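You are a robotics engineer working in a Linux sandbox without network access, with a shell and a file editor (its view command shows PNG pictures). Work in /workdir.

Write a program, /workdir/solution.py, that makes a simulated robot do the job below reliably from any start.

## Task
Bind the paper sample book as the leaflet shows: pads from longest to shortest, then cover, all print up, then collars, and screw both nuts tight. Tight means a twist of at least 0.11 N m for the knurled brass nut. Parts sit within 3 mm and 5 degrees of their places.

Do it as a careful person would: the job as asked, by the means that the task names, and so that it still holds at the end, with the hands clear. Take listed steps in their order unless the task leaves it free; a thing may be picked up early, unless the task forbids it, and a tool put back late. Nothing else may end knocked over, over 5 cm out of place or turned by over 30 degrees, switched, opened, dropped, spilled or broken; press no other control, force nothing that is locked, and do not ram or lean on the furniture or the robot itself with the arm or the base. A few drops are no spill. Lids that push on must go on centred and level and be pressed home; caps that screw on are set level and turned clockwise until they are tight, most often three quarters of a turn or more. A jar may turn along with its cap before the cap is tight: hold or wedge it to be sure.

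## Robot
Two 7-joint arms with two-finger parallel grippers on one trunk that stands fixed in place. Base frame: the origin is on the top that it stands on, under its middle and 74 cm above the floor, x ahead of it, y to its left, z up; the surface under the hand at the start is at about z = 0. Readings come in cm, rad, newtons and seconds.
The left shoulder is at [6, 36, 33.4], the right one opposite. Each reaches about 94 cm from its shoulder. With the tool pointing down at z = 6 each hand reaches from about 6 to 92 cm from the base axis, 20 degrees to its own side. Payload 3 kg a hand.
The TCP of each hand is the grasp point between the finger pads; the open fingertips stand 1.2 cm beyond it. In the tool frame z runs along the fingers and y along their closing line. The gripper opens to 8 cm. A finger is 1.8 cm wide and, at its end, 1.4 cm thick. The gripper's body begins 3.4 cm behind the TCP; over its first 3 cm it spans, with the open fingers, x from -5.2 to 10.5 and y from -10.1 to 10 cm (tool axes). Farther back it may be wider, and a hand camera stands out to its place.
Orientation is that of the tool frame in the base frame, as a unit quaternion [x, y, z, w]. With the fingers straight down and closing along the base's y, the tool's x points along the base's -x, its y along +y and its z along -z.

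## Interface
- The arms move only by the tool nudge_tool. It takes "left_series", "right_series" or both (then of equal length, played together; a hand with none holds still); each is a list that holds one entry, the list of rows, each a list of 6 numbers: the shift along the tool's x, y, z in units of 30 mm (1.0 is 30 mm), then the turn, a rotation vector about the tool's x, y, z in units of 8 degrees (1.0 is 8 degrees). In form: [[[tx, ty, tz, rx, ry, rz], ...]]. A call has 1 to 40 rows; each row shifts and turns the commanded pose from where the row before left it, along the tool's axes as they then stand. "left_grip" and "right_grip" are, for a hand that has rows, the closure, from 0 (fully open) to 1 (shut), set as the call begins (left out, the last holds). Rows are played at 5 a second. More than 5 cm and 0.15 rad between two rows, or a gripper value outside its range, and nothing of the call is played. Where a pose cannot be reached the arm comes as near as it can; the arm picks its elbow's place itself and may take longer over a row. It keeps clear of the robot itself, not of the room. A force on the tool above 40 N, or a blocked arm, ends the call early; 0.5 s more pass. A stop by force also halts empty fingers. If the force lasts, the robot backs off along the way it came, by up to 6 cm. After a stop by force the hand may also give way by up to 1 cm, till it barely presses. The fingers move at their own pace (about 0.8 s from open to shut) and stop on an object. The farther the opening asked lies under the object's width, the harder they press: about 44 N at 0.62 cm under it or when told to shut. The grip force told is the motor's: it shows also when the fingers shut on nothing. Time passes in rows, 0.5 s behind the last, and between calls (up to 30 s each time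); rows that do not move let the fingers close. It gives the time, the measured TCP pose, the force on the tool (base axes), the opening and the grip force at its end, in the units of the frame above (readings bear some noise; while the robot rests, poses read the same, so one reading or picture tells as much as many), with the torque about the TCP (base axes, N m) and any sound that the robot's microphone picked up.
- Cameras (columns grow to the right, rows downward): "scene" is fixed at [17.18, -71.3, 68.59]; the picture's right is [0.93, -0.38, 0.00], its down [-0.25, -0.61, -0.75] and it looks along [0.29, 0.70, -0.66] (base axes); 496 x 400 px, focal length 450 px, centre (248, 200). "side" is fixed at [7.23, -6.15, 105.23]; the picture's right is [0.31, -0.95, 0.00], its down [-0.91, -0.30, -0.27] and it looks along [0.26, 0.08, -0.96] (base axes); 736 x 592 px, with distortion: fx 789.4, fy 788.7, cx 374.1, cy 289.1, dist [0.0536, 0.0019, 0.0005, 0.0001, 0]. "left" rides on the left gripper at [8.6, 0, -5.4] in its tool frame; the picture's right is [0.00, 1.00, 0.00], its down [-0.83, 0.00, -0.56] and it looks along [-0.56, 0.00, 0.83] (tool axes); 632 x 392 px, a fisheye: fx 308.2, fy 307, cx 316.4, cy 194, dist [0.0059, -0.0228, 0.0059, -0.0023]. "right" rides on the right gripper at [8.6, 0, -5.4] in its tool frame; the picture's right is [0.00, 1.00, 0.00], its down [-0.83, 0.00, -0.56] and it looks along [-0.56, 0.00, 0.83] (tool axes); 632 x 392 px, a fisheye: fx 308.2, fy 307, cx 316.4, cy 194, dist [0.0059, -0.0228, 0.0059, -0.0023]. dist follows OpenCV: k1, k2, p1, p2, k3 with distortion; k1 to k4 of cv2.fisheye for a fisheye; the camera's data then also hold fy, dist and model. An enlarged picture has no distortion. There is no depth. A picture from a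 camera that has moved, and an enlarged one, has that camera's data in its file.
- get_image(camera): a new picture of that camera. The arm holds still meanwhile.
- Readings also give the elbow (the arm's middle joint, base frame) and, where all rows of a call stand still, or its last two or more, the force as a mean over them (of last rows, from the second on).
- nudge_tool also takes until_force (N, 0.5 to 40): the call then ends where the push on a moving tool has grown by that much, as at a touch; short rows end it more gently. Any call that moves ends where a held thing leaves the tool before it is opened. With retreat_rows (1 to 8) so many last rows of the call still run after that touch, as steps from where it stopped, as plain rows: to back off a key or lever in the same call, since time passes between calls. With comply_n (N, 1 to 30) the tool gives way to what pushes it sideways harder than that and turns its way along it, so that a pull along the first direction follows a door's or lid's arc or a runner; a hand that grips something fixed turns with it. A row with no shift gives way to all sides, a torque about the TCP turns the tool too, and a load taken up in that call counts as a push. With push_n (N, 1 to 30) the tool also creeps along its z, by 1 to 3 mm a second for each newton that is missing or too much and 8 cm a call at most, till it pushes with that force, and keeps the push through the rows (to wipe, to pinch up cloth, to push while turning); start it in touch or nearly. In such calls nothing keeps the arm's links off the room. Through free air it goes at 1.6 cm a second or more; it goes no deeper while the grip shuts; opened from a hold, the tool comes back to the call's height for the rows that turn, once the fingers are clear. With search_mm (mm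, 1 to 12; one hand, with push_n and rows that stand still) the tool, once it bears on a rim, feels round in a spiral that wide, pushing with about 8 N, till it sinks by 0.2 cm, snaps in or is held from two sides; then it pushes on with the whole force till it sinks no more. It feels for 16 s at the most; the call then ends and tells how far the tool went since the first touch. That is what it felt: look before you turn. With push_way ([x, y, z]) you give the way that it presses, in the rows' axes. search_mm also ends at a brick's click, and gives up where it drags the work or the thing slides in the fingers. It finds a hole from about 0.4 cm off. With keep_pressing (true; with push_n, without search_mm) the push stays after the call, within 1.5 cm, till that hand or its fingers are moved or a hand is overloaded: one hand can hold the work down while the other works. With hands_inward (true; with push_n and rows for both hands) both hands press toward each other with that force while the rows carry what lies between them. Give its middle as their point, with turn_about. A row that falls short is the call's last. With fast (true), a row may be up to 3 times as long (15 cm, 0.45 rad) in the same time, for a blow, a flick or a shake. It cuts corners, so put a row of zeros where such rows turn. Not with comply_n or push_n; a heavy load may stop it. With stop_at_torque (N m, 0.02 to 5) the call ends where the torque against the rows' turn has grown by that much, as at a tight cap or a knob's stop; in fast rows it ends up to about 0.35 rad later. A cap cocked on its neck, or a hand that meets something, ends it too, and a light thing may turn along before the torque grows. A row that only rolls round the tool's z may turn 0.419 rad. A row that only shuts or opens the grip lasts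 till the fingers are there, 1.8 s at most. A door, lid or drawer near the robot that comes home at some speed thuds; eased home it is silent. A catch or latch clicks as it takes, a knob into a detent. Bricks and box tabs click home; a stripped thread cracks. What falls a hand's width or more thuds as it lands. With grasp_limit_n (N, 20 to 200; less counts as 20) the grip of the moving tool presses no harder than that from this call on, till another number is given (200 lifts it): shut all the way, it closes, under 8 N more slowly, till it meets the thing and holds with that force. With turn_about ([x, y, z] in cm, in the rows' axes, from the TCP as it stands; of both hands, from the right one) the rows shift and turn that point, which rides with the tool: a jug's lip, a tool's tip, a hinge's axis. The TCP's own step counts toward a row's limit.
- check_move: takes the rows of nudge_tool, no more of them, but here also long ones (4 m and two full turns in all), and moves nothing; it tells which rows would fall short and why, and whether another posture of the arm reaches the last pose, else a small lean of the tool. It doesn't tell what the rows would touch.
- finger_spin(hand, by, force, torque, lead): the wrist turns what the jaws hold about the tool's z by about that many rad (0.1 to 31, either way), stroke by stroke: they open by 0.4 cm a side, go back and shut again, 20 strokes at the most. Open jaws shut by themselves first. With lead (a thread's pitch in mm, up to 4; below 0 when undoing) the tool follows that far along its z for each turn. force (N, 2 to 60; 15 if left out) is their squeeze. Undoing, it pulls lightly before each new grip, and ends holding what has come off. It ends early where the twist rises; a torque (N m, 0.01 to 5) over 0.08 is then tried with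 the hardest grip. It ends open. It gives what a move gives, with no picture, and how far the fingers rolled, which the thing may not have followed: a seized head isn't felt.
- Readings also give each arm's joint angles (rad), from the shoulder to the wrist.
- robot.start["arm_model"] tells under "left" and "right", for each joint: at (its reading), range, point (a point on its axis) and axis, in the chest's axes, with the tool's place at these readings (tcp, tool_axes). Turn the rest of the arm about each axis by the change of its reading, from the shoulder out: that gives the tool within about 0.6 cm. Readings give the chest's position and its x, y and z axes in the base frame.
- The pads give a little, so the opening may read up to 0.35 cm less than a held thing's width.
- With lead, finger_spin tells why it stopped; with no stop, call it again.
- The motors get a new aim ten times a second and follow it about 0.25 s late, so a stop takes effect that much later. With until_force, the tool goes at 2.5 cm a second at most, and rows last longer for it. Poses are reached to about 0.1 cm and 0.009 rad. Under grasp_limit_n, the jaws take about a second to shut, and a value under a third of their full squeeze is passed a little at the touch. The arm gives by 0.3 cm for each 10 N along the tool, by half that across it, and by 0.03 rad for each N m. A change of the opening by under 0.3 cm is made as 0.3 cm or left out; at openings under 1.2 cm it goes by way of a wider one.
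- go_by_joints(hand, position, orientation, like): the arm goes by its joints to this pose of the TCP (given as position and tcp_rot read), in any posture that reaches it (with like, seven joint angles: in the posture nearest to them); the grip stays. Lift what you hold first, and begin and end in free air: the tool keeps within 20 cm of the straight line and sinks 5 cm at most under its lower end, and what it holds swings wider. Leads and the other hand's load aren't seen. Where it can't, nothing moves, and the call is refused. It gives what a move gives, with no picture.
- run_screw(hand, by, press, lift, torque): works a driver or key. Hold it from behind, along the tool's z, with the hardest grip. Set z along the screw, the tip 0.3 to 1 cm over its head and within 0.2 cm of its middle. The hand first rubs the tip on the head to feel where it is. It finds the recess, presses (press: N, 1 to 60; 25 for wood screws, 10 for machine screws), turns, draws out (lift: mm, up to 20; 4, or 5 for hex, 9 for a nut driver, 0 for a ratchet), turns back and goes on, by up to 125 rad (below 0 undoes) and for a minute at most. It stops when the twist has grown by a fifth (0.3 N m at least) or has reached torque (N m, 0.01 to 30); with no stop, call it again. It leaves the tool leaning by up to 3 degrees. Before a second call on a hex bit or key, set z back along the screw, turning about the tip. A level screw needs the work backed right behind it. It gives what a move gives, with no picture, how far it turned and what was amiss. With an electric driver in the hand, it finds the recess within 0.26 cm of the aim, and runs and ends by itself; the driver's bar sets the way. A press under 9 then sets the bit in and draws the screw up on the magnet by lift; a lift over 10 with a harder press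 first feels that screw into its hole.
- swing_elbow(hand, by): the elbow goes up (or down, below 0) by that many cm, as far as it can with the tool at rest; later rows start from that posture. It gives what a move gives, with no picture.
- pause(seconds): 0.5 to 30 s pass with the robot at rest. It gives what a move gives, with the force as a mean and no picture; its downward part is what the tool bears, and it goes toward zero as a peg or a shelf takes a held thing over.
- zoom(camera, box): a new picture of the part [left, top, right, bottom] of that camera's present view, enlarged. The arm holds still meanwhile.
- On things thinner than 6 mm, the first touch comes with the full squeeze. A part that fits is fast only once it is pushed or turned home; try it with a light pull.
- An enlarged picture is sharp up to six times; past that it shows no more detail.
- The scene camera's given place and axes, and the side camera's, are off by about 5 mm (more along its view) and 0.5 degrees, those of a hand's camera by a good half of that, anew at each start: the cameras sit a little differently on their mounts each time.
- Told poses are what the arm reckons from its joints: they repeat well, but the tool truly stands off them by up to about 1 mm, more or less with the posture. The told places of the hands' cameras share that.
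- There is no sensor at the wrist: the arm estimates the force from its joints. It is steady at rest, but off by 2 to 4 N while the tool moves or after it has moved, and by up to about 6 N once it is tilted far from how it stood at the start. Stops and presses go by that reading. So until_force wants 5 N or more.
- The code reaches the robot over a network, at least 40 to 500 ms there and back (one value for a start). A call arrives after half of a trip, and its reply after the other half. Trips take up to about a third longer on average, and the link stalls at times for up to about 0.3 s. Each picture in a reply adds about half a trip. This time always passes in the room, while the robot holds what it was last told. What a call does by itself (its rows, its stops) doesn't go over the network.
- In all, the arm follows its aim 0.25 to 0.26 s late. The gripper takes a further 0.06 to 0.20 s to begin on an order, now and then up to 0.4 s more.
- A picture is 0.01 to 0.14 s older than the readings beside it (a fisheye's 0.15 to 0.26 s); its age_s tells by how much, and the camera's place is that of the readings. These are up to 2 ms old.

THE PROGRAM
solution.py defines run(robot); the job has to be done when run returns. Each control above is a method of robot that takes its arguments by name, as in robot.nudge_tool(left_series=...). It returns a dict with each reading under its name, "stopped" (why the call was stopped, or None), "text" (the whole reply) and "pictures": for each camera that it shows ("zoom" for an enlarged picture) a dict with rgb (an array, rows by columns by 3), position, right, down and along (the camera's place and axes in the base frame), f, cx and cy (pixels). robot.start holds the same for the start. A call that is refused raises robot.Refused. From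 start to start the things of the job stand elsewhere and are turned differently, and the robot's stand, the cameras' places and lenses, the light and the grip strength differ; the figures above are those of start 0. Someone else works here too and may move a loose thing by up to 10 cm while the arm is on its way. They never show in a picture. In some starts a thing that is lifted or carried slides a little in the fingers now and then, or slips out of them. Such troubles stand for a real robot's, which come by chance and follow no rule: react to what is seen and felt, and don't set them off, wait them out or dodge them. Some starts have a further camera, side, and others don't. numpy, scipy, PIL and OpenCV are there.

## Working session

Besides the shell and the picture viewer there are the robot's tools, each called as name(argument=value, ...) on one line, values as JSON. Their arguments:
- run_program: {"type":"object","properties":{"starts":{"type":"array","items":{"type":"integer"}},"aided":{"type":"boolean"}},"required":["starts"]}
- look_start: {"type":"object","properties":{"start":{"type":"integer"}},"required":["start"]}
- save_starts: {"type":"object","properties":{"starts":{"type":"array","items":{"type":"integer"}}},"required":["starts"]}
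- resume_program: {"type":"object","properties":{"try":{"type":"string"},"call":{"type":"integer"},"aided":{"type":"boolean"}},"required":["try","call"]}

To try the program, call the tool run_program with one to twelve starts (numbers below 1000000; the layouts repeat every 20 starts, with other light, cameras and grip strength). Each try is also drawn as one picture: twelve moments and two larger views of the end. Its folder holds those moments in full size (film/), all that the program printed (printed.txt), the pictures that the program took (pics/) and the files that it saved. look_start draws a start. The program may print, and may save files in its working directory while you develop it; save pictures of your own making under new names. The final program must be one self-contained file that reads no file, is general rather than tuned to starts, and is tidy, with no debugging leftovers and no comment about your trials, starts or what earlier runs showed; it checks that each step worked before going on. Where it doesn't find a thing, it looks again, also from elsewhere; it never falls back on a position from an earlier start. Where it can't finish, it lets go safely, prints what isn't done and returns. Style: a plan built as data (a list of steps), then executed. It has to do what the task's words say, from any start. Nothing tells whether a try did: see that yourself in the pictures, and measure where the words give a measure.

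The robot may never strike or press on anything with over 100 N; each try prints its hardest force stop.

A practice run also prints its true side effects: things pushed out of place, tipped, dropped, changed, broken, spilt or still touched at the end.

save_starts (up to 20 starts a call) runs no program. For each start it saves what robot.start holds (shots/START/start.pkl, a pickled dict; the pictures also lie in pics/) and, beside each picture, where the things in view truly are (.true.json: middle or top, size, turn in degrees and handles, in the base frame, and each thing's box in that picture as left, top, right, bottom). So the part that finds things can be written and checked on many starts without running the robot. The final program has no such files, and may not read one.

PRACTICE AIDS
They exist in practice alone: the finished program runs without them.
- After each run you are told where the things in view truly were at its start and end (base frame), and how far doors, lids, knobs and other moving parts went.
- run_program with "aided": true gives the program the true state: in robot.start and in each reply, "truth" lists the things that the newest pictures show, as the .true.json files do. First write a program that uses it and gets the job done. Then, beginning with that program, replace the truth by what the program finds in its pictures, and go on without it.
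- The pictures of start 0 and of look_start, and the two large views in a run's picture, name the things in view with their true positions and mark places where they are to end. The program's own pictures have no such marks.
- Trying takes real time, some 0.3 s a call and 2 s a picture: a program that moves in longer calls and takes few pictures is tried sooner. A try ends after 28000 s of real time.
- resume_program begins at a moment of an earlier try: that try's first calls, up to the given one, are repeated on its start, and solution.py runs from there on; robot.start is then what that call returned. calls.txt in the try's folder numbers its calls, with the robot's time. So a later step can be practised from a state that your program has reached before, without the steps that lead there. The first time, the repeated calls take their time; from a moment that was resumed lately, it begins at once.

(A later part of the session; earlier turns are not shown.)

run_program(starts=[41,42,43,44,45,46,50,52,54,57,58,59], aided=true)

```text
start 41: the program ran to its end; ended at 687 s after 585 calls; force stops 0; side effects: none; picture: runs/033_start41/film.png
truly, at the start (base frame, cm): back board with posts middle [29.5, 2.0, 3.9], turned -90.0 degrees; purple paper pad middle [32.0, 29.0, 1.9], turned -89.0 degrees; blue paper pad middle [41.2, -27.9, 1.9], turned -89.0 degrees; green paper pad middle [24.0, -28.1, 1.9], turned -89.0 degrees; yellow paper pad middle [49.2, 29.2, 1.9], turned -89.0 degrees; orange paper pad middle [49.8, -27.8, 1.9], turned -89.0 degrees; red paper pad middle [23.4, 28.9, 1.9], turned -89.0 degrees; pink paper pad middle [40.6, 29.1, 1.9], turned -89.0 degrees; white paper pad middle [32.6, -28.0, 1.9], turned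 -89.0 degrees; front cover middle [44.0, 10.5, 1.8], turned -90.0 degrees; steel collar middle [49.3, 14.6, 0.4], turned -59.0 degrees; steel collar middle [40.5, 0.5, 1.2], turned -143.0 degrees; knurled brass nut middle [38.8, -6.1, 0.7], turned 23.0 degrees; knurled brass nut middle [49.9, -13.2, 0.7], turned -116.0 degrees; sample book leaflet middle [62.7, 0.8, 13.3], turned -89.0 degrees; left pad board middle [36.3, 29.0, 0.8], turned -89.0 degrees
truly, at the end (base frame, cm): back board with posts middle [29.5, 2.1, 3.9], turned -91.0 degrees; purple paper pad middle [29.4, 2.3, 1.0], turned -91.0 degrees; blue paper pad middle [29.5, 3.0, 1.6], turned -91.0 degrees; green paper pad middle [29.5, 3.7, 2.2], turned -91.0 degrees; yellow paper pad middle [29.5, 4.4, 2.8], turned -91.0 degrees; orange paper pad middle [29.5, 5.1, 3.4], turned -91.0 degrees; red paper pad middle [29.5, 5.8, 4.0], turned -90.0 degrees; pink paper pad middle [29.5, 6.6, 4.6], turned -91.0 degrees; white paper pad middle [29.5, 7.2, 5.2], turned -91.0 degrees; front cover middle [29.6, 7.9, 5.6], turned -90.0 degrees; steel collar middle [31.4, 10.9, 6.2], turned 94.0 degrees; steel collar middle [27.8, 10.9, 6.2], turned 162.0 degrees; knurled brass nut middle [31.4, 10.9, 7.8], turned 64.0 degrees; knurled brass nut middle [27.8, 10.9, 7.8], turned -66.0 degrees; green work mat middle [29.5, 2.0, 0.2], turned -90.0 degrees; cover board middle [44.0, 2.0, 0.8], turned -90.0 degrees
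put on the orange pad: the orange pad did not settle in its place
put on the second collar: the collar slipped out of the fingers
put on the first nut: the nut slipped out of the fingers

start 42: the program ran to its end; ended at 837 s after 492 calls; force stops 0; side effects: none; picture: runs/033_start42/film.png
truly, at the start (base frame, cm): back board with posts middle [29.5, 2.0, 3.9], turned -90.0 degrees; purple paper pad middle [32.2, 30.5, 1.9], turned -90.0 degrees; blue paper pad middle [40.8, -26.5, 1.9], turned -90.0 degrees; green paper pad middle [23.6, -26.5, 1.9], turned -90.0 degrees; yellow paper pad middle [49.4, 30.5, 1.9], turned -90.0 degrees; orange paper pad middle [49.4, -26.5, 1.9], turned -90.0 degrees; red paper pad middle [23.6, 30.5, 1.9], turned -90.0 degrees; pink paper pad middle [40.8, 30.5, 1.9], turned -90.0 degrees; white paper pad middle [32.2, -26.5, 1.9], turned -90.0 degrees; front cover middle [45.3, 10.7, 1.8], turned -93.0 degrees; steel collar middle [40.1, -5.1, 0.7], turned -91.0 degrees; steel collar middle [42.8, -8.5, 1.2], turned -74.0 degrees; knurled brass nut middle [48.1, -3.8, 1.5], turned -80.0 degrees; knurled brass nut middle [42.0, 2.9, 1.5], turned -87.0 degrees; sample book leaflet middle [62.6, 2.0, 13.3], turned -90.0 degrees; right pad board middle [36.5, -26.5, 0.8], turned -90.0 degrees
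truly, at the end (base frame, cm): back board with posts middle [29.5, 2.0, 3.9], turned -90.0 degrees; purple paper pad middle [29.4, 2.2, 1.0], turned -90.0 degrees; blue paper pad middle [29.4, 2.9, 1.6], turned -90.0 degrees; green paper pad middle [29.5, 3.6, 2.2], turned -90.0 degrees; yellow paper pad middle [29.5, 4.3, 2.8], turned -90.0 degrees; orange paper pad middle [29.5, 5.0, 3.4], turned -90.0 degrees; red paper pad middle [29.4, 5.7, 4.0], turned -90.0 degrees; pink paper pad middle [29.5, 6.3, 4.6], turned -90.0 degrees; white paper pad middle [29.5, 7.0, 5.2], turned -90.0 degrees; front cover middle [29.4, 7.7, 5.6], turned -90.0 degrees; steel collar middle [40.1, -5.1, 0.7], turned -91.0 degrees; steel collar middle [27.7, 10.7, 6.2], turned -106.0 degrees; knurled brass nut middle [48.1, -3.8, 1.5], turned -80.0 degrees; knurled brass nut middle [42.0, 2.9, 1.5], turned -87.0 degrees; teal t-shirt middle [43.4, -58.0, 3.0], its own corners (two of the hem, then the upper outer ends) [[35.6, -55.9, 0.2], [42.2, -60.9, 0.5], [42.1, -66.6, 0.1], [37.8, -49.1, 0.1]], the middle of its top edge [53.2, -60.5, 0.9], 18% lying open
put on the green pad: the green pad slipped out of the fingers
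put on the second collar: neither hand can get at the collar
put on the second collar: neither hand can get at the collar
put on the second collar: neither hand can get at the collar
put on the second collar: there is no room for the fingers at the collar
put on the second collar: neither hand can get at the collar
put on the second collar: neither hand can get at the collar

start 43: the program ran to its end; ended at 683 s after 429 calls; force stops 0; side effects: none; picture: runs/033_start43/film.png
truly, at the start (base frame, cm): back board with posts middle [29.5, 2.0, 3.9], turned -90.0 degrees; purple paper pad middle [32.2, 30.5, 1.9], turned -90.0 degrees; blue paper pad middle [40.8, -26.5, 1.9], turned -90.0 degrees; green paper pad middle [23.6, -26.5, 1.9], turned -90.0 degrees; yellow paper pad middle [49.4, 30.5, 1.9], turned -90.0 degrees; orange paper pad middle [49.4, -26.5, 1.9], turned -90.0 degrees; red paper pad middle [23.6, 30.5, 1.9], turned -90.0 degrees; pink paper pad middle [40.8, 30.5, 1.9], turned -90.0 degrees; white paper pad middle [32.2, -26.5, 1.9], turned -90.0 degrees; front cover middle [44.0, 10.5, 1.8], turned -90.0 degrees; steel collar middle [39.7, 2.6, 0.7], turned 87.0 degrees; steel collar middle [49.0, -12.7, 0.4], turned 134.0 degrees; knurled brass nut middle [49.0, -4.4, 0.7], turned 35.0 degrees; knurled brass nut middle [38.3, -3.2, 0.7], turned -31.0 degrees; left pad board middle [36.5, 30.5, 0.8], turned -90.0 degrees; right pad board middle [36.5, -26.5, 0.8], turned -90.0 degrees
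truly, at the end (base frame, cm): back board with posts middle [29.4, 2.0, 3.9], turned -89.0 degrees; purple paper pad middle [29.4, 2.2, 1.0], turned -89.0 degrees; blue paper pad middle [29.4, 2.9, 1.6], turned -89.0 degrees; green paper pad middle [29.3, 3.6, 2.2], turned -89.0 degrees; yellow paper pad middle [29.3, 4.3, 2.8], turned -89.0 degrees; orange paper pad middle [29.4, 5.0, 3.4], turned -89.0 degrees; red paper pad middle [29.3, 5.7, 4.0], turned -89.0 degrees; pink paper pad middle [29.3, 6.4, 4.6], turned -89.0 degrees; white paper pad middle [29.3, 7.1, 5.2], turned -89.0 degrees; front cover middle [29.3, 7.8, 5.6], turned -89.0 degrees; steel collar middle [39.7, 2.6, 0.7], turned 87.0 degrees; steel collar middle [49.0, -12.7, 0.4], turned 134.0 degrees; knurled brass nut middle [49.0, -4.4, 0.7], turned 35.0 degrees; knurled brass nut middle [38.3, -3.2, 0.7], turned -31.0 degrees; teal t-shirt middle [43.4, -58.0, 3.0], its own corners (two of the hem, then the upper outer ends) [[35.6, -55.9, 0.2], [42.2, -60.9, 0.5], [42.1, -66.6, 0.1], [37.8, -49.1, 0.1]], the middle of its top edge [53.2, -60.5, 0.9], 18% lying open
put on the first collar: neither hand can get at the collar
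put on the first collar: neither hand can get at the collar
put on the first collar: neither hand can get at the collar
put on the first collar: neither hand can get at the collar
put on the first collar: neither hand can get at the collar
put on the first collar: neither hand can get at the collar

start 44: the program ran to its end; ended at 317 s after 280 calls; force stops 0; side effects: none; picture: runs/033_start44/film.png
truly, at the start (base frame, cm): back board with posts middle [29.5, -3.0, 3.9], turned -90.0 degrees; purple paper pad middle [32.2, 25.5, 1.9], turned -90.0 degrees; blue paper pad middle [40.8, -31.5, 1.9], turned -90.0 degrees; green paper pad middle [23.6, -31.5, 1.9], turned -90.0 degrees; yellow paper pad middle [49.4, 25.5, 1.9], turned -90.0 degrees; orange paper pad middle [49.4, -31.5, 1.9], turned -90.0 degrees; red paper pad middle [23.6, 25.5, 1.9], turned -90.0 degrees; pink paper pad middle [40.8, 25.5, 1.9], turned -90.0 degrees; white paper pad middle [32.2, -31.5, 1.9], turned -90.0 degrees; front cover middle [44.0, 5.5, 1.8], turned -90.0 degrees; steel collar middle [39.2, -7.0, 0.4], turned 12.0 degrees; steel collar middle [41.9, 12.3, 0.4], turned -18.0 degrees; knurled brass nut middle [41.3, -11.5, 1.5], turned -43.0 degrees; knurled brass nut middle [49.3, -17.0, 0.7], turned -2.0 degrees; sample book leaflet middle [62.6, -3.0, 13.3], turned -90.0 degrees; right pad board middle [36.5, -31.5, 0.8], turned -90.0 degrees
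truly, at the end (base frame, cm): back board with posts middle [29.5, -3.0, 3.9], turned -90.0 degrees; purple paper pad middle [29.5, -2.8, 1.0], turned -90.0 degrees; blue paper pad middle [29.5, -2.1, 1.6], turned -90.0 degrees; green paper pad middle [40.8, -31.3, 1.9], turned -90.0 degrees; yellow paper pad middle [49.4, 25.5, 1.9], turned -90.0 degrees; orange paper pad middle [49.4, -31.5, 1.9], turned -90.0 degrees; red paper pad middle [23.6, 25.5, 1.9], turned -90.0 degrees; pink paper pad middle [40.8, 25.5, 1.9], turned -90.0 degrees; white paper pad middle [32.2, -31.5, 1.9], turned -90.0 degrees; front cover middle [44.0, 5.5, 1.8], turned -90.0 degrees; steel collar middle [39.2, -7.0, 0.4], turned 12.0 degrees; steel collar middle [41.9, 12.3, 0.4], turned -18.0 degrees; knurled brass nut middle [41.3, -11.5, 1.5], turned -43.0 degrees; knurled brass nut middle [49.3, -17.0, 0.7], turned -2.0 degrees; right pad board middle [36.5, -31.5, 0.8], turned -90.0 degrees; cover board middle [44.0, -3.0, 0.8], turned -90.0 degrees
put on the purple pad: the purple pad hides the posts
put on the green pad: what looked like the green pad does not have its length
put on the green pad: what looked like the green pad does not have its length
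put on the green pad: what looked like the green pad does not have its length
put on the green pad: the green pad is no longer where it was
put on the green pad: the green pad is no longer where it was
put on the green pad: the green pad is no longer where it was

start 45: the program ran to its end; ended at 647 s after 525 calls; force stops 0; side effects: none; picture: runs/033_start45/film.png
truly, at the start (base frame, cm): back board with posts middle [29.8, -4.4, 3.9], turned -87.0 degrees; purple paper pad middle [32.3, 25.5, 1.9], turned -90.0 degrees; blue paper pad middle [40.8, -31.5, 1.9], turned -90.0 degrees; green paper pad middle [23.6, -31.5, 1.9], turned -90.0 degrees; yellow paper pad middle [49.5, 25.4, 1.9], turned -90.0 degrees; orange paper pad middle [49.4, -31.5, 1.9], turned -90.0 degrees; red paper pad middle [23.6, 25.5, 1.9], turned -90.0 degrees; pink paper pad middle [40.9, 25.5, 1.9], turned -90.0 degrees; white paper pad middle [32.2, -31.5, 1.9], turned -90.0 degrees; front cover middle [44.8, 6.0, 1.8], turned -93.0 degrees; steel collar middle [46.9, -9.3, 1.2], turned -62.0 degrees; steel collar middle [41.1, -5.0, 1.2], turned -103.0 degrees; knurled brass nut middle [40.8, -17.9, 0.7], turned 9.0 degrees; knurled brass nut middle [47.9, -17.6, 0.7], turned 100.0 degrees; right pad board middle [36.5, -31.5, 0.8], turned -90.0 degrees; sample book leaflet middle [62.6, -3.1, 13.3], turned -90.0 degrees
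truly, at the end (base frame, cm): back board with posts middle [29.9, -4.4, 3.9], turned -87.0 degrees; purple paper pad middle [29.9, -4.2, 1.0], turned -87.0 degrees; blue paper pad middle [29.9, -3.5, 1.6], turned -87.0 degrees; green paper pad middle [29.9, -2.8, 2.2], turned -87.0 degrees; yellow paper pad middle [29.8, -2.2, 2.8], turned -87.0 degrees; orange paper pad middle [29.8, -1.5, 3.4], turned -87.0 degrees; red paper pad middle [29.8, -0.8, 4.0], turned -86.0 degrees; pink paper pad middle [29.8, 0.0, 4.6], turned -86.0 degrees; white paper pad middle [29.7, 0.6, 5.2], turned -86.0 degrees; front cover middle [29.6, 1.4, 5.6], turned -87.0 degrees; steel collar middle [31.2, 4.5, 6.2], turned -102.0 degrees; steel collar middle [27.7, 4.2, 6.2], turned -149.0 degrees; knurled brass nut middle [27.6, 4.3, 7.8], turned 131.0 degrees; knurled brass nut middle [31.2, 4.5, 7.8], turned 147.0 degrees; green work mat middle [29.8, -4.4, 0.2], turned -87.0 degrees; cover board middle [44.4, -2.4, 0.8], turned -93.0 degrees

start 46: the program ran to its end; ended at 771 s after 557 calls; force stops 0; side effects: none; picture: runs/033_start46/film.png
truly, at the start (base frame, cm): back board with posts middle [29.5, 7.0, 3.9], turned -90.0 degrees; purple paper pad middle [31.4, 34.1, 1.9], turned -89.0 degrees; blue paper pad middle [41.1, -22.7, 1.9], turned -89.0 degrees; green paper pad middle [23.9, -23.0, 1.9], turned -89.0 degrees; yellow paper pad middle [48.6, 34.5, 1.9], turned -89.0 degrees; orange paper pad middle [49.7, -22.5, 1.9], turned -89.0 degrees; red paper pad middle [22.8, 34.0, 1.9], turned -89.0 degrees; pink paper pad middle [40.0, 34.3, 1.9], turned -89.0 degrees; white paper pad middle [32.5, -22.8, 1.9], turned -89.0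 degrees; front cover middle [44.0, 15.5, 1.8], turned -90.0 degrees; steel collar middle [39.2, -7.9, 0.4], turned 150.0 degrees; steel collar middle [49.5, 13.6, 0.4], turned -99.0 degrees; knurled brass nut middle [49.5, 19.5, 0.7], turned 167.0 degrees; knurled brass nut middle [38.9, 2.9, 0.7], turned 19.0 degrees; sample book leaflet middle [62.4, 6.2, 13.3], turned -89.0 degrees; left pad board middle [35.7, 34.2, 0.8], turned -89.0 degrees
truly, at the end (base frame, cm): back board with posts middle [29.4, 7.2, 3.9], turned -90.0 degrees; purple paper pad middle [29.4, 7.4, 1.0], turned -90.0 degrees; blue paper pad middle [29.4, 8.0, 1.6], turned -90.0 degrees; green paper pad middle [29.4, 8.8, 2.2], turned -91.0 degrees; yellow paper pad middle [29.4, 9.5, 2.8], turned -90.0 degrees; orange paper pad middle [29.4, 10.2, 3.4], turned -90.0 degrees; red paper pad middle [29.5, 10.8, 4.0], turned -90.0 degrees; pink paper pad middle [29.4, 11.6, 4.6], turned -90.0 degrees; white paper pad middle [29.4, 12.3, 5.2], turned -91.0 degrees; front cover middle [29.5, 12.9, 5.6], turned -90.0 degrees; steel collar middle [31.3, 15.9, 6.2], turned -151.0 degrees; steel collar middle [27.7, 16.0, 6.2], turned -156.0 degrees; knurled brass nut middle [27.7, 16.0, 7.8], turned -153.0 degrees; knurled brass nut middle [31.3, 16.0, 7.8], turned 58.0 degrees; green work mat middle [29.5, 7.0, 0.2], turned -90.0 degrees; cover board middle [44.0, 7.0, 0.8], turned -90.0 degrees

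start 50: the program ran to its end; ended at 812 s after 570 calls; force stops 0; side effects: none; picture: runs/033_start50/film.png
truly, at the start (base frame, cm): back board with posts middle [29.5, 2.0, 3.9], turned -90.0 degrees; purple paper pad middle [32.2, 30.5, 1.9], turned -90.0 degrees; blue paper pad middle [40.8, -26.5, 1.9], turned -90.0 degrees; green paper pad middle [23.6, -26.5, 1.9], turned -90.0 degrees; yellow paper pad middle [49.4, 30.5, 1.9], turned -90.0 degrees; orange paper pad middle [49.4, -26.5, 1.9], turned -90.0 degrees; red paper pad middle [23.6, 30.5, 1.9], turned -90.0 degrees; pink paper pad middle [40.8, 30.5, 1.9], turned -90.0 degrees; white paper pad middle [32.2, -26.5, 1.9], turned -90.0 degrees; front cover middle [44.0, 10.5, 1.8], turned -90.0 degrees; steel collar middle [41.1, -12.5, 0.4], turned -54.0 degrees; steel collar middle [47.3, -1.8, 1.2], turned 77.0 degrees; knurled brass nut middle [49.8, 10.9, 0.7], turned 92.0 degrees; knurled brass nut middle [48.9, -13.0, 0.9], turned -146.0 degrees; sample book leaflet middle [62.6, 2.0, 13.3], turned -90.0 degrees; right pad board middle [36.5, -26.5, 0.8], turned -90.0 degrees
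truly, at the end (base frame, cm): back board with posts middle [29.3, 2.0, 3.9], turned -92.0 degrees; purple paper pad middle [29.3, 2.2, 1.0], turned -92.0 degrees; blue paper pad middle [29.3, 2.9, 1.6], turned -92.0 degrees; green paper pad middle [29.4, 3.6, 2.2], turned -92.0 degrees; yellow paper pad middle [29.4, 4.3, 2.8], turned -92.0 degrees; orange paper pad middle [29.4, 5.0, 3.4], turned -92.0 degrees; red paper pad middle [29.4, 5.7, 4.0], turned -92.0 degrees; pink paper pad middle [29.5, 6.4, 4.6], turned -92.0 degrees; white paper pad middle [29.5, 7.1, 5.2], turned -92.0 degrees; front cover middle [29.4, 7.8, 5.6], turned -93.0 degrees; steel collar middle [27.8, 10.8, 6.2], turned 28.0 degrees; steel collar middle [31.4, 10.8, 6.2], turned 25.0 degrees; knurled brass nut middle [27.8, 10.9, 7.8], turned 130.0 degrees; knurled brass nut middle [48.9, -13.0, 0.9], turned -146.0 degrees; teal t-shirt middle [43.3, -58.0, 3.0], its own corners (two of the hem, then the upper outer ends) [[35.6, -55.9, 0.2], [42.2, -60.9, 0.5], [42.1, -66.6, 0.1], [37.8, -49.1, 0.1]], the middle of its top edge [53.2, -60.5, 0.9], 18% lying open
put on the cover: the cover slipped out of the fingers
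put on the cover: the cover did not settle in its place
put on the second nut: neither hand can get at the nut
put on the second nut: neither hand can get at the nut
put on the second nut: neither hand can get at the nut
put on the second nut: neither hand can get at the nut
put on the second nut: neither hand can get at the nut
put on the second nut: neither hand can get at the nut

start 52: the program ran to its end; ended at 789 s after 582 calls; force stops 0; side effects: none; picture: runs/033_start52/film.png
truly, at the start (base frame, cm): back board with posts middle [29.5, 2.0, 3.9], turned -90.0 degrees; purple paper pad middle [32.2, 30.5, 1.9], turned -90.0 degrees; blue paper pad middle [40.8, -26.5, 1.9], turned -90.0 degrees; green paper pad middle [23.6, -26.5, 1.9], turned -90.0 degrees; yellow paper pad middle [49.4, 30.5, 1.9], turned -90.0 degrees; orange paper pad middle [49.4, -26.5, 1.9], turned -90.0 degrees; red paper pad middle [23.6, 30.5, 1.9], turned -90.0 degrees; pink paper pad middle [40.8, 30.5, 1.9], turned -90.0 degrees; white paper pad middle [32.2, -26.5, 1.9], turned -90.0 degrees; front cover middle [44.0, 10.5, 1.8], turned -90.0 degrees; steel collar middle [43.8, 17.0, 0.4], turned 70.0 degrees; steel collar middle [49.7, 16.1, 0.4], turned -142.0 degrees; knurled brass nut middle [38.9, -6.5, 0.7], turned -7.0 degrees; knurled brass nut middle [49.3, 2.7, 0.9], turned -86.0 degrees; sample book leaflet middle [62.6, 2.0, 13.3], turned -90.0 degrees; left pad board middle [36.5, 30.5, 0.8], turned -90.0 degrees
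truly, at the end (base frame, cm): back board with posts middle [29.4, 2.0, 3.9], turned -90.0 degrees; purple paper pad middle [29.4, 2.2, 1.0], turned -90.0 degrees; blue paper pad middle [29.4, 2.9, 1.6], turned -90.0 degrees; green paper pad middle [29.5, 3.6, 2.2], turned -90.0 degrees; yellow paper pad middle [29.5, 4.3, 2.8], turned -90.0 degrees; orange paper pad middle [29.4, 5.0, 3.4], turned -90.0 degrees; red paper pad middle [29.4, 5.7, 4.0], turned -90.0 degrees; pink paper pad middle [29.4, 6.4, 4.6], turned -90.0 degrees; white paper pad middle [29.4, 7.1, 5.2], turned -90.0 degrees; front cover middle [29.5, 7.8, 5.6], turned -90.0 degrees; steel collar middle [31.2, 10.8, 6.2], turned 119.0 degrees; steel collar middle [27.6, 10.8, 6.2], turned 177.0 degrees; knurled brass nut middle [27.6, 10.8, 7.8], turned 41.0 degrees; knurled brass nut middle [44.1, 1.1, 1.7], turned -81.0 degrees; teal t-shirt middle [43.3, -58.0, 3.0], its own corners (two of the hem, then the upper outer ends) [[35.6, -55.9, 0.2], [42.2, -60.9, 0.5], [42.1, -66.6, 0.1], [37.8, -49.1, 0.1]], the middle of its top edge [53.2, -60.5, 0.9], 18% lying open
put on the second nut: neither hand can get at the nut
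put on the second nut: neither hand can get at the nut
put on the second nut: neither hand can get at the nut
put on the second nut: neither hand can get at the nut
put on the second nut: neither hand can get at the nut
put on the second nut: neither hand can get at the nut

start 54: the program ran to its end; ended at 656 s after 470 calls; force stops 0; side effects: none; picture: runs/033_start54/film.png
truly, at the start (base frame, cm): back board with posts middle [29.5, 2.0, 3.9], turned -90.0 degrees; purple paper pad middle [32.2, 30.5, 1.9], turned -90.0 degrees; blue paper pad middle [40.8, -26.5, 1.9], turned -90.0 degrees; green paper pad middle [23.6, -26.5, 1.9], turned -90.0 degrees; yellow paper pad middle [49.4, 30.5, 1.9], turned -90.0 degrees; orange paper pad middle [49.4, -26.5, 1.9], turned -90.0 degrees; red paper pad middle [23.6, 30.5, 1.9], turned -90.0 degrees; pink paper pad middle [40.8, 30.5, 1.9], turned -90.0 degrees; white paper pad middle [32.2, -26.5, 1.9], turned -90.0 degrees; front cover middle [44.0, 10.5, 1.8], turned -90.0 degrees; steel collar middle [49.5, 2.8, 0.4], turned -174.0 degrees; steel collar middle [39.7, -0.2, 0.8], turned 72.0 degrees; knurled brass nut middle [39.2, -6.2, 0.7], turned -18.0 degrees; knurled brass nut middle [49.1, -6.2, 0.7], turned 131.0 degrees; sample book leaflet middle [62.6, 2.0, 13.3], turned -90.0 degrees; left pad board middle [36.5, 30.5, 0.8], turned -90.0 degrees
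truly, at the end (base frame, cm): back board with posts middle [29.5, 2.2, 3.9], turned -91.0 degrees; purple paper pad middle [29.5, 2.4, 1.0], turned -91.0 degrees; blue paper pad middle [29.5, 3.1, 1.6], turned -91.0 degrees; green paper pad middle [29.5, 3.8, 2.2], turned -91.0 degrees; yellow paper pad middle [29.5, 4.4, 2.8], turned -91.0 degrees; orange paper pad middle [29.5, 5.1, 3.4], turned -91.0 degrees; red paper pad middle [29.6, 5.9, 4.0], turned -90.0 degrees; pink paper pad middle [29.6, 6.5, 4.6], turned -90.0 degrees; white paper pad middle [29.6, 7.2, 5.2], turned -90.0 degrees; front cover middle [29.6, 8.0, 5.6], turned -91.0 degrees; steel collar middle [27.9, 11.0, 6.2], turned 145.0 degrees; steel collar middle [39.7, -0.2, 0.8], turned 72.0 degrees; knurled brass nut middle [39.2, -6.2, 0.7], turned -18.0 degrees; knurled brass nut middle [49.1, -6.2, 0.7], turned 131.0 degrees; teal t-shirt middle [43.4, -58.0, 3.0], its own corners (two of the hem, then the upper outer ends) [[35.6, -55.9, 0.2], [42.2, -60.9, 0.5], [42.1, -66.6, 0.1], [37.8, -49.1, 0.1]], the middle of its top edge [53.2, -60.5, 0.9], 18% lying open
put on the orange pad: the orange pad did not settle in its place
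put on the second collar: neither hand can get at the collar
put on the second collar: neither hand can get at the collar
put on the second collar: neither hand can get at the collar
put on the second collar: neither hand can get at the collar
put on the second collar: neither hand can get at the collar
put on the second collar: neither hand can get at the collar

start 57: the program ran to its end; ended at 649 s after 425 calls; force stops 0; side effects: none; picture: runs/033_start57/film.png
truly, at the start (base frame, cm): back board with posts middle [29.5, 2.0, 3.9], turned -90.0 degrees; purple paper pad middle [32.2, 30.5, 1.9], turned -90.0 degrees; blue paper pad middle [40.8, -26.5, 1.9], turned -90.0 degrees; green paper pad middle [23.6, -26.5, 1.9], turned -90.0 degrees; yellow paper pad middle [49.4, 30.5, 1.9], turned -90.0 degrees; orange paper pad middle [49.4, -26.5, 1.9], turned -90.0 degrees; red paper pad middle [23.6, 30.5, 1.9], turned -90.0 degrees; pink paper pad middle [40.8, 30.5, 1.9], turned -90.0 degrees; white paper pad middle [32.2, -26.5, 1.9], turned -90.0 degrees; front cover middle [44.0, 10.5, 1.8], turned -90.0 degrees; steel collar middle [42.0, -12.1, 0.8], turned -154.0 degrees; steel collar middle [38.4, -13.1, 0.4], turned 39.0 degrees; knurled brass nut middle [40.4, 3.7, 1.5], turned 45.0 degrees; knurled brass nut middle [49.4, 15.8, 0.7], turned 157.0 degrees; sample book leaflet middle [62.6, 2.0, 13.3], turned -90.0 degrees; right pad board middle [36.5, -26.5, 0.8], turned -90.0 degrees
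truly, at the end (base frame, cm): back board with posts middle [29.4, 2.2, 3.9], turned -90.0 degrees; purple paper pad middle [29.3, 2.3, 1.0], turned -90.0 degrees; blue paper pad middle [29.4, 3.1, 1.6], turned -90.0 degrees; green paper pad middle [29.4, 3.7, 2.2], turned -90.0 degrees; yellow paper pad middle [29.3, 4.4, 2.8], turned -90.0 degrees; orange paper pad middle [29.4, 5.2, 3.4], turned -90.0 degrees; red paper pad middle [29.4, 5.8, 4.0], turned -90.0 degrees; pink paper pad middle [29.4, 6.5, 4.6], turned -90.0 degrees; white paper pad middle [29.4, 7.3, 5.2], turned -90.0 degrees; front cover middle [29.3, 7.9, 5.6], turned -90.0 degrees; steel collar middle [42.0, -12.1, 0.8], turned -154.0 degrees; steel collar middle [38.4, -13.1, 0.4], turned 39.0 degrees; knurled brass nut middle [40.4, 3.7, 1.5], turned 45.0 degrees; knurled brass nut middle [49.4, 15.8, 0.7], turned 157.0 degrees; teal t-shirt middle [43.4, -58.0, 3.0], its own corners (two of the hem, then the upper outer ends) [[35.6, -55.9, 0.2], [42.2, -60.9, 0.5], [42.1, -66.6, 0.1], [37.8, -49.1, 0.1]], the middle of its top edge [53.2, -60.5, 0.9], 18% lying open
put on the first collar: neither hand can get at the collar
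put on the first collar: neither hand can get at the collar
put on the first collar: neither hand can get at the collar
put on the first collar: neither hand can get at the collar
put on the first collar: neither hand can get at the collar
put on the first collar: neither hand can get at the collar

start 58: the program did not end by itself; ended at 328 s after 299 calls; force stops 0; side effects: pad yellow is still touched; picture: runs/033_start58/film.png
truly, at the start (base frame, cm): back board with posts middle [29.5, -3.0, 3.9], turned -90.0 degrees; purple paper pad middle [31.9, 26.1, 1.9], turned -89.0 degrees; blue paper pad middle [41.0, -30.8, 1.9], turned -90.0 degrees; green paper pad middle [23.8, -31.0, 1.9], turned -89.0 degrees; yellow paper pad middle [49.1, 26.3, 1.9], turned -89.0 degrees; orange paper pad middle [49.6, -30.7, 1.9], turned -89.0 degrees; red paper pad middle [23.3, 26.0, 1.9], turned -89.0 degrees; pink paper pad middle [40.5, 26.2, 1.9], turned -89.0 degrees; white paper pad middle [32.4, -30.9, 1.9], turned -89.0 degrees; front cover middle [44.0, 5.5, 1.8], turned -90.0 degrees; steel collar middle [41.7, -1.7, 1.2], turned 47.0 degrees; steel collar middle [39.6, -5.6, 0.8], turned -109.0 degrees; knurled brass nut middle [48.8, -2.4, 0.7], turned 133.0 degrees; knurled brass nut middle [46.2, -15.1, 1.5], turned -54.0 degrees; sample book leaflet middle [62.6, -2.1, 13.3], turned -89.0 degrees; left pad board middle [36.2, 26.1, 0.8], turned -90.0 degrees
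truly, at the end (base frame, cm): back board with posts middle [29.5, -3.0, 3.9], turned -90.0 degrees; purple paper pad middle [29.5, -2.8, 1.0], turned -90.0 degrees; blue paper pad middle [29.6, -2.1, 1.6], turned -90.0 degrees; green paper pad middle [29.6, -1.4, 2.2], turned -90.0 degrees; yellow paper pad middle [29.7, -0.6, 7.0], turned 90.0 degrees; orange paper pad middle [49.6, -30.7, 1.9], turned -89.0 degrees; red paper pad middle [23.3, 26.0, 1.9], turned -89.0 degrees; pink paper pad middle [40.5, 26.2, 1.9], turned -89.0 degrees; white paper pad middle [32.4, -30.9, 1.9], turned -89.0 degrees; front cover middle [44.0, 5.5, 1.8], turned -90.0 degrees; steel collar middle [41.7, -1.7, 1.2], turned 47.0 degrees; steel collar middle [39.6, -5.6, 0.8], turned -109.0 degrees; knurled brass nut middle [48.8, -2.4, 0.7], turned 133.0 degrees; knurled brass nut middle [46.2, -15.1, 1.5], turned -54.0 degrees; green work mat middle [29.5, -3.0, 0.2], turned -90.0 degrees; cover board middle [44.0, -3.0, 0.8], turned -90.0 degrees

start 59: the program ran to its end; ended at 860 s after 650 calls; force stops 0; side effects: none; picture: runs/033_start59/film.png
truly, at the start (base frame, cm): back board with posts middle [29.5, -3.0, 3.9], turned -90.0 degrees; purple paper pad middle [32.3, 23.7, 1.9], turned -90.0 degrees; blue paper pad middle [40.9, -33.3, 1.9], turned -90.0 degrees; green paper pad middle [23.7, -33.3, 1.9], turned -90.0 degrees; yellow paper pad middle [49.6, 23.7, 1.9], turned -90.0 degrees; orange paper pad middle [49.5, -33.3, 1.9], turned -90.0 degrees; red paper pad middle [23.7, 23.7, 1.9], turned -90.0 degrees; pink paper pad middle [41.0, 23.7, 1.9], turned -90.0 degrees; white paper pad middle [32.3, -33.3, 1.9], turned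 -90.0 degrees; front cover middle [44.0, 5.5, 1.8], turned -90.0 degrees; steel collar middle [39.5, -4.0, 0.4], turned 79.0 degrees; steel collar middle [49.4, -1.9, 0.4], turned -123.0 degrees; knurled brass nut middle [38.4, -11.2, 0.9], turned 82.0 degrees; knurled brass nut middle [49.2, -17.8, 0.7], turned -65.0 degrees; sample book leaflet middle [62.7, -4.8, 13.3], turned -90.0 degrees; left pad board middle [36.6, 23.7, 0.8], turned -90.0 degrees
truly, at the end (base frame, cm): back board with posts middle [29.4, -2.7, 3.9], turned -90.0 degrees; purple paper pad middle [29.5, -2.5, 1.0], turned -90.0 degrees; blue paper pad middle [29.5, -1.9, 1.6], turned -90.0 degrees; green paper pad middle [29.4, -1.1, 2.2], turned -90.0 degrees; yellow paper pad middle [29.4, -0.5, 2.8], turned -90.0 degrees; orange paper pad middle [29.4, 0.2, 3.4], turned -90.0 degrees; red paper pad middle [29.5, 1.0, 4.0], turned -90.0 degrees; pink paper pad middle [29.5, 1.6, 4.6], turned -90.0 degrees; white paper pad middle [29.5, 2.3, 5.2], turned -90.0 degrees; front cover middle [29.5, 3.0, 5.6], turned -90.0 degrees; steel collar middle [31.3, 6.0, 6.2], turned 30.0 degrees; steel collar middle [27.7, 6.1, 6.2], turned -154.0 degrees; knurled brass nut middle [31.3, 6.0, 7.8], turned 170.0 degrees; knurled brass nut middle [27.7, 6.1, 7.8], turned -29.0 degrees; green work mat middle [29.5, -3.0, 0.2], turned -90.0 degrees; cover board middle [44.0, -3.0, 0.8], turned -90.0 degrees
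```

```bash
cd /workdir; for s in 41 42 43 44 45 46 50 52 54 57 58 59; do echo "--- $s $(grep -h 'END' runs/033_start$s/log.txt)"; done; tail -25 runs/033_start58/log.txt | cut -c1-200; grep -n "STEP 4" runs/033_start58/log.txt
```

```text
--- 41 == END real 1823
--- 42 == END real 1839
--- 43 == END real 1596
--- 44 == END real 845
--- 45 == END real 1833
--- 46 == END real 1940
--- 50 == END real 2015
--- 52 == END real 1899
--- 54 == END real 1649
--- 57 == END real 1574
--- 58 
--- 59 == END real 2048
  #274 l settle<enter<slide_on t303.0 r865 [29.64 -0.05 8.93] y-90 p-9 o5.51/28 F[0 -1 0] M[0.10 0.04 -0.05]    
  #275 l feel<enter<slide_on t306.9 r887 [29.63 -0.12 7.82] y-90 p-8 o5.51/28 F[-1 -0 4] M[0.35 -0.01 0.10]    
  fit062 check_load<enter<slide_on s0.65 [29.62 -0.93 7.16] y89.4 T5.4 0.4s vs yellow paper [0.02 -0.03 -0.04] y90 T5
  hold [-0.71 0.00 0.77] mouth [-0.22 -0.07 -0.12]
  #277 l enter<slide_on<add_sheet t309.0 r897 [29.58 -0.06 9.50] y-90 p-9 o5.51/28 F[1 0 0] M[0.07 0.12 -0.05]    
  #280 l travel<sight_posts<enter t310.0 r901 [29.47 -2.26 9.42] y-91 p-14 o5.51/28 F[-0 -1 0] M[0.00 0.02 -0.04]    [0.20 0.27 0.71 2.68 -0.24 0.07 -0.47]
  fit063 check_load<sight_posts<enter s0.68 [29.46 -3.13 8.84] y89.3 T0.4 0.0s vs yellow paper [-0.04 -0.13 -0.06] y90 T1
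  hold [-0.71 -0.00 0.77] mouth [-2.42 0.06 0.92]
  fit064 match_posts<locate_posts<sight_posts s0.85 [29.65 5.76 7.57] y89.3 T0.0 0.0s 
  #283 l enter<slide_on<add_sheet t311.2 r908 [29.41 0.17 9.42] y-91 p-14 o5.51/28 F[1 -1 -0] M[0.13 0.00 0.02]    
  #284 l settle<enter<slide_on t312.2 r911 [29.46 0.18 8.85] y-91 p-14 o5.51/28 F[1 0 0] M[-0.14 0.07 0.03]    
  #285 l feel<enter<slide_on t315.1 r922 [29.45 0.16 8.33] y-91 p-14 o5.51/28 F[1 -1 -0] M[0.09 0.12 -0.07] STOP stopped in row 12 (left hand): the force on the tool changed by as much as was asked; t
  #286 l feel<enter<slide_on t316.5 r928 [29.45 0.18 8.29] y-90 p-14 o5.51/28 F[2 -1 1] M[0.08 0.14 -0.22] STOP stopped in row 5 (left hand): the force on the tool changed by as much as was asked; the
  fit065 check_load<enter<slide_on s0.67 [29.44 -0.69 7.70] y89.4 T0.9 0.1s vs yellow paper [0.04 -0.09 -0.00] y90 T1
  hold [-0.70 -0.00 0.79] mouth [0.04 0.15 -0.07]
  #288 l enter<slide_on<add_sheet t318.2 r935 [29.41 0.16 10.17] y-90 p-14 o5.51/27 F[1 -0 -1] M[0.05 0.18 -0.36]    
  #291 l travel<sight_posts<enter t319.5 r939 [29.59 -2.33 9.29] y-91 p-15 o5.51/28 F[0 -0 -0] M[0.07 0.01 0.01]    [0.18 0.29 0.72 2.68 -0.24 0.05 -0.48]
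  fit066 check_load<sight_posts<enter s0.66 [29.58 -3.22 8.71] y89.4 T0.1 0.0s vs yellow paper [-0.02 -0.12 -0.09] y90 T0
  hold [-0.71 0.00 0.79] mouth [-2.48 -0.02 0.83]
  fit067 match_posts<locate_posts<sight_posts s0.84 [29.62 5.75 7.58] y89.4 T0.0 0.1s 
  #294 l enter<slide_on<add_sheet t320.7 r945 [29.66 0.04 9.32] y-91 p-15 o5.51/28 F[-0 -1 0] M[0.05 -0.10 0.03]    
  #295 l settle<enter<slide_on t321.6 r946 [29.71 0.04 8.86] y-91 p-15 o5.51/28 F[0 -0 0] M[0.21 0.05 -0.01]    
  #296 l settle<enter<slide_on t322.6 r948 [29.66 0.16 8.83] y-91 p-15 o5.51/28 F[0 -0 0] M[0.17 0.08 0.02]    
  #297 l feel<enter<slide_on t325.2 r954 [29.68 0.15 8.35] y-91 p-15 o5.51/28 F[-0 -1 2] M[0.23 0.00 -0.01] STOP stopped in row 10 (left hand): the force on the tool changed by as much as was asked; t
  #298 l feel<enter<slide_on t327.7 r968 [29.69 0.15 7.69] y-91 p-15 o5.54/28 F[-0 -2 5] M[0.48 -0.08 0.08]    
204:== STEP 4 put on the yellow pad calls 215 clock 242 real 690
```

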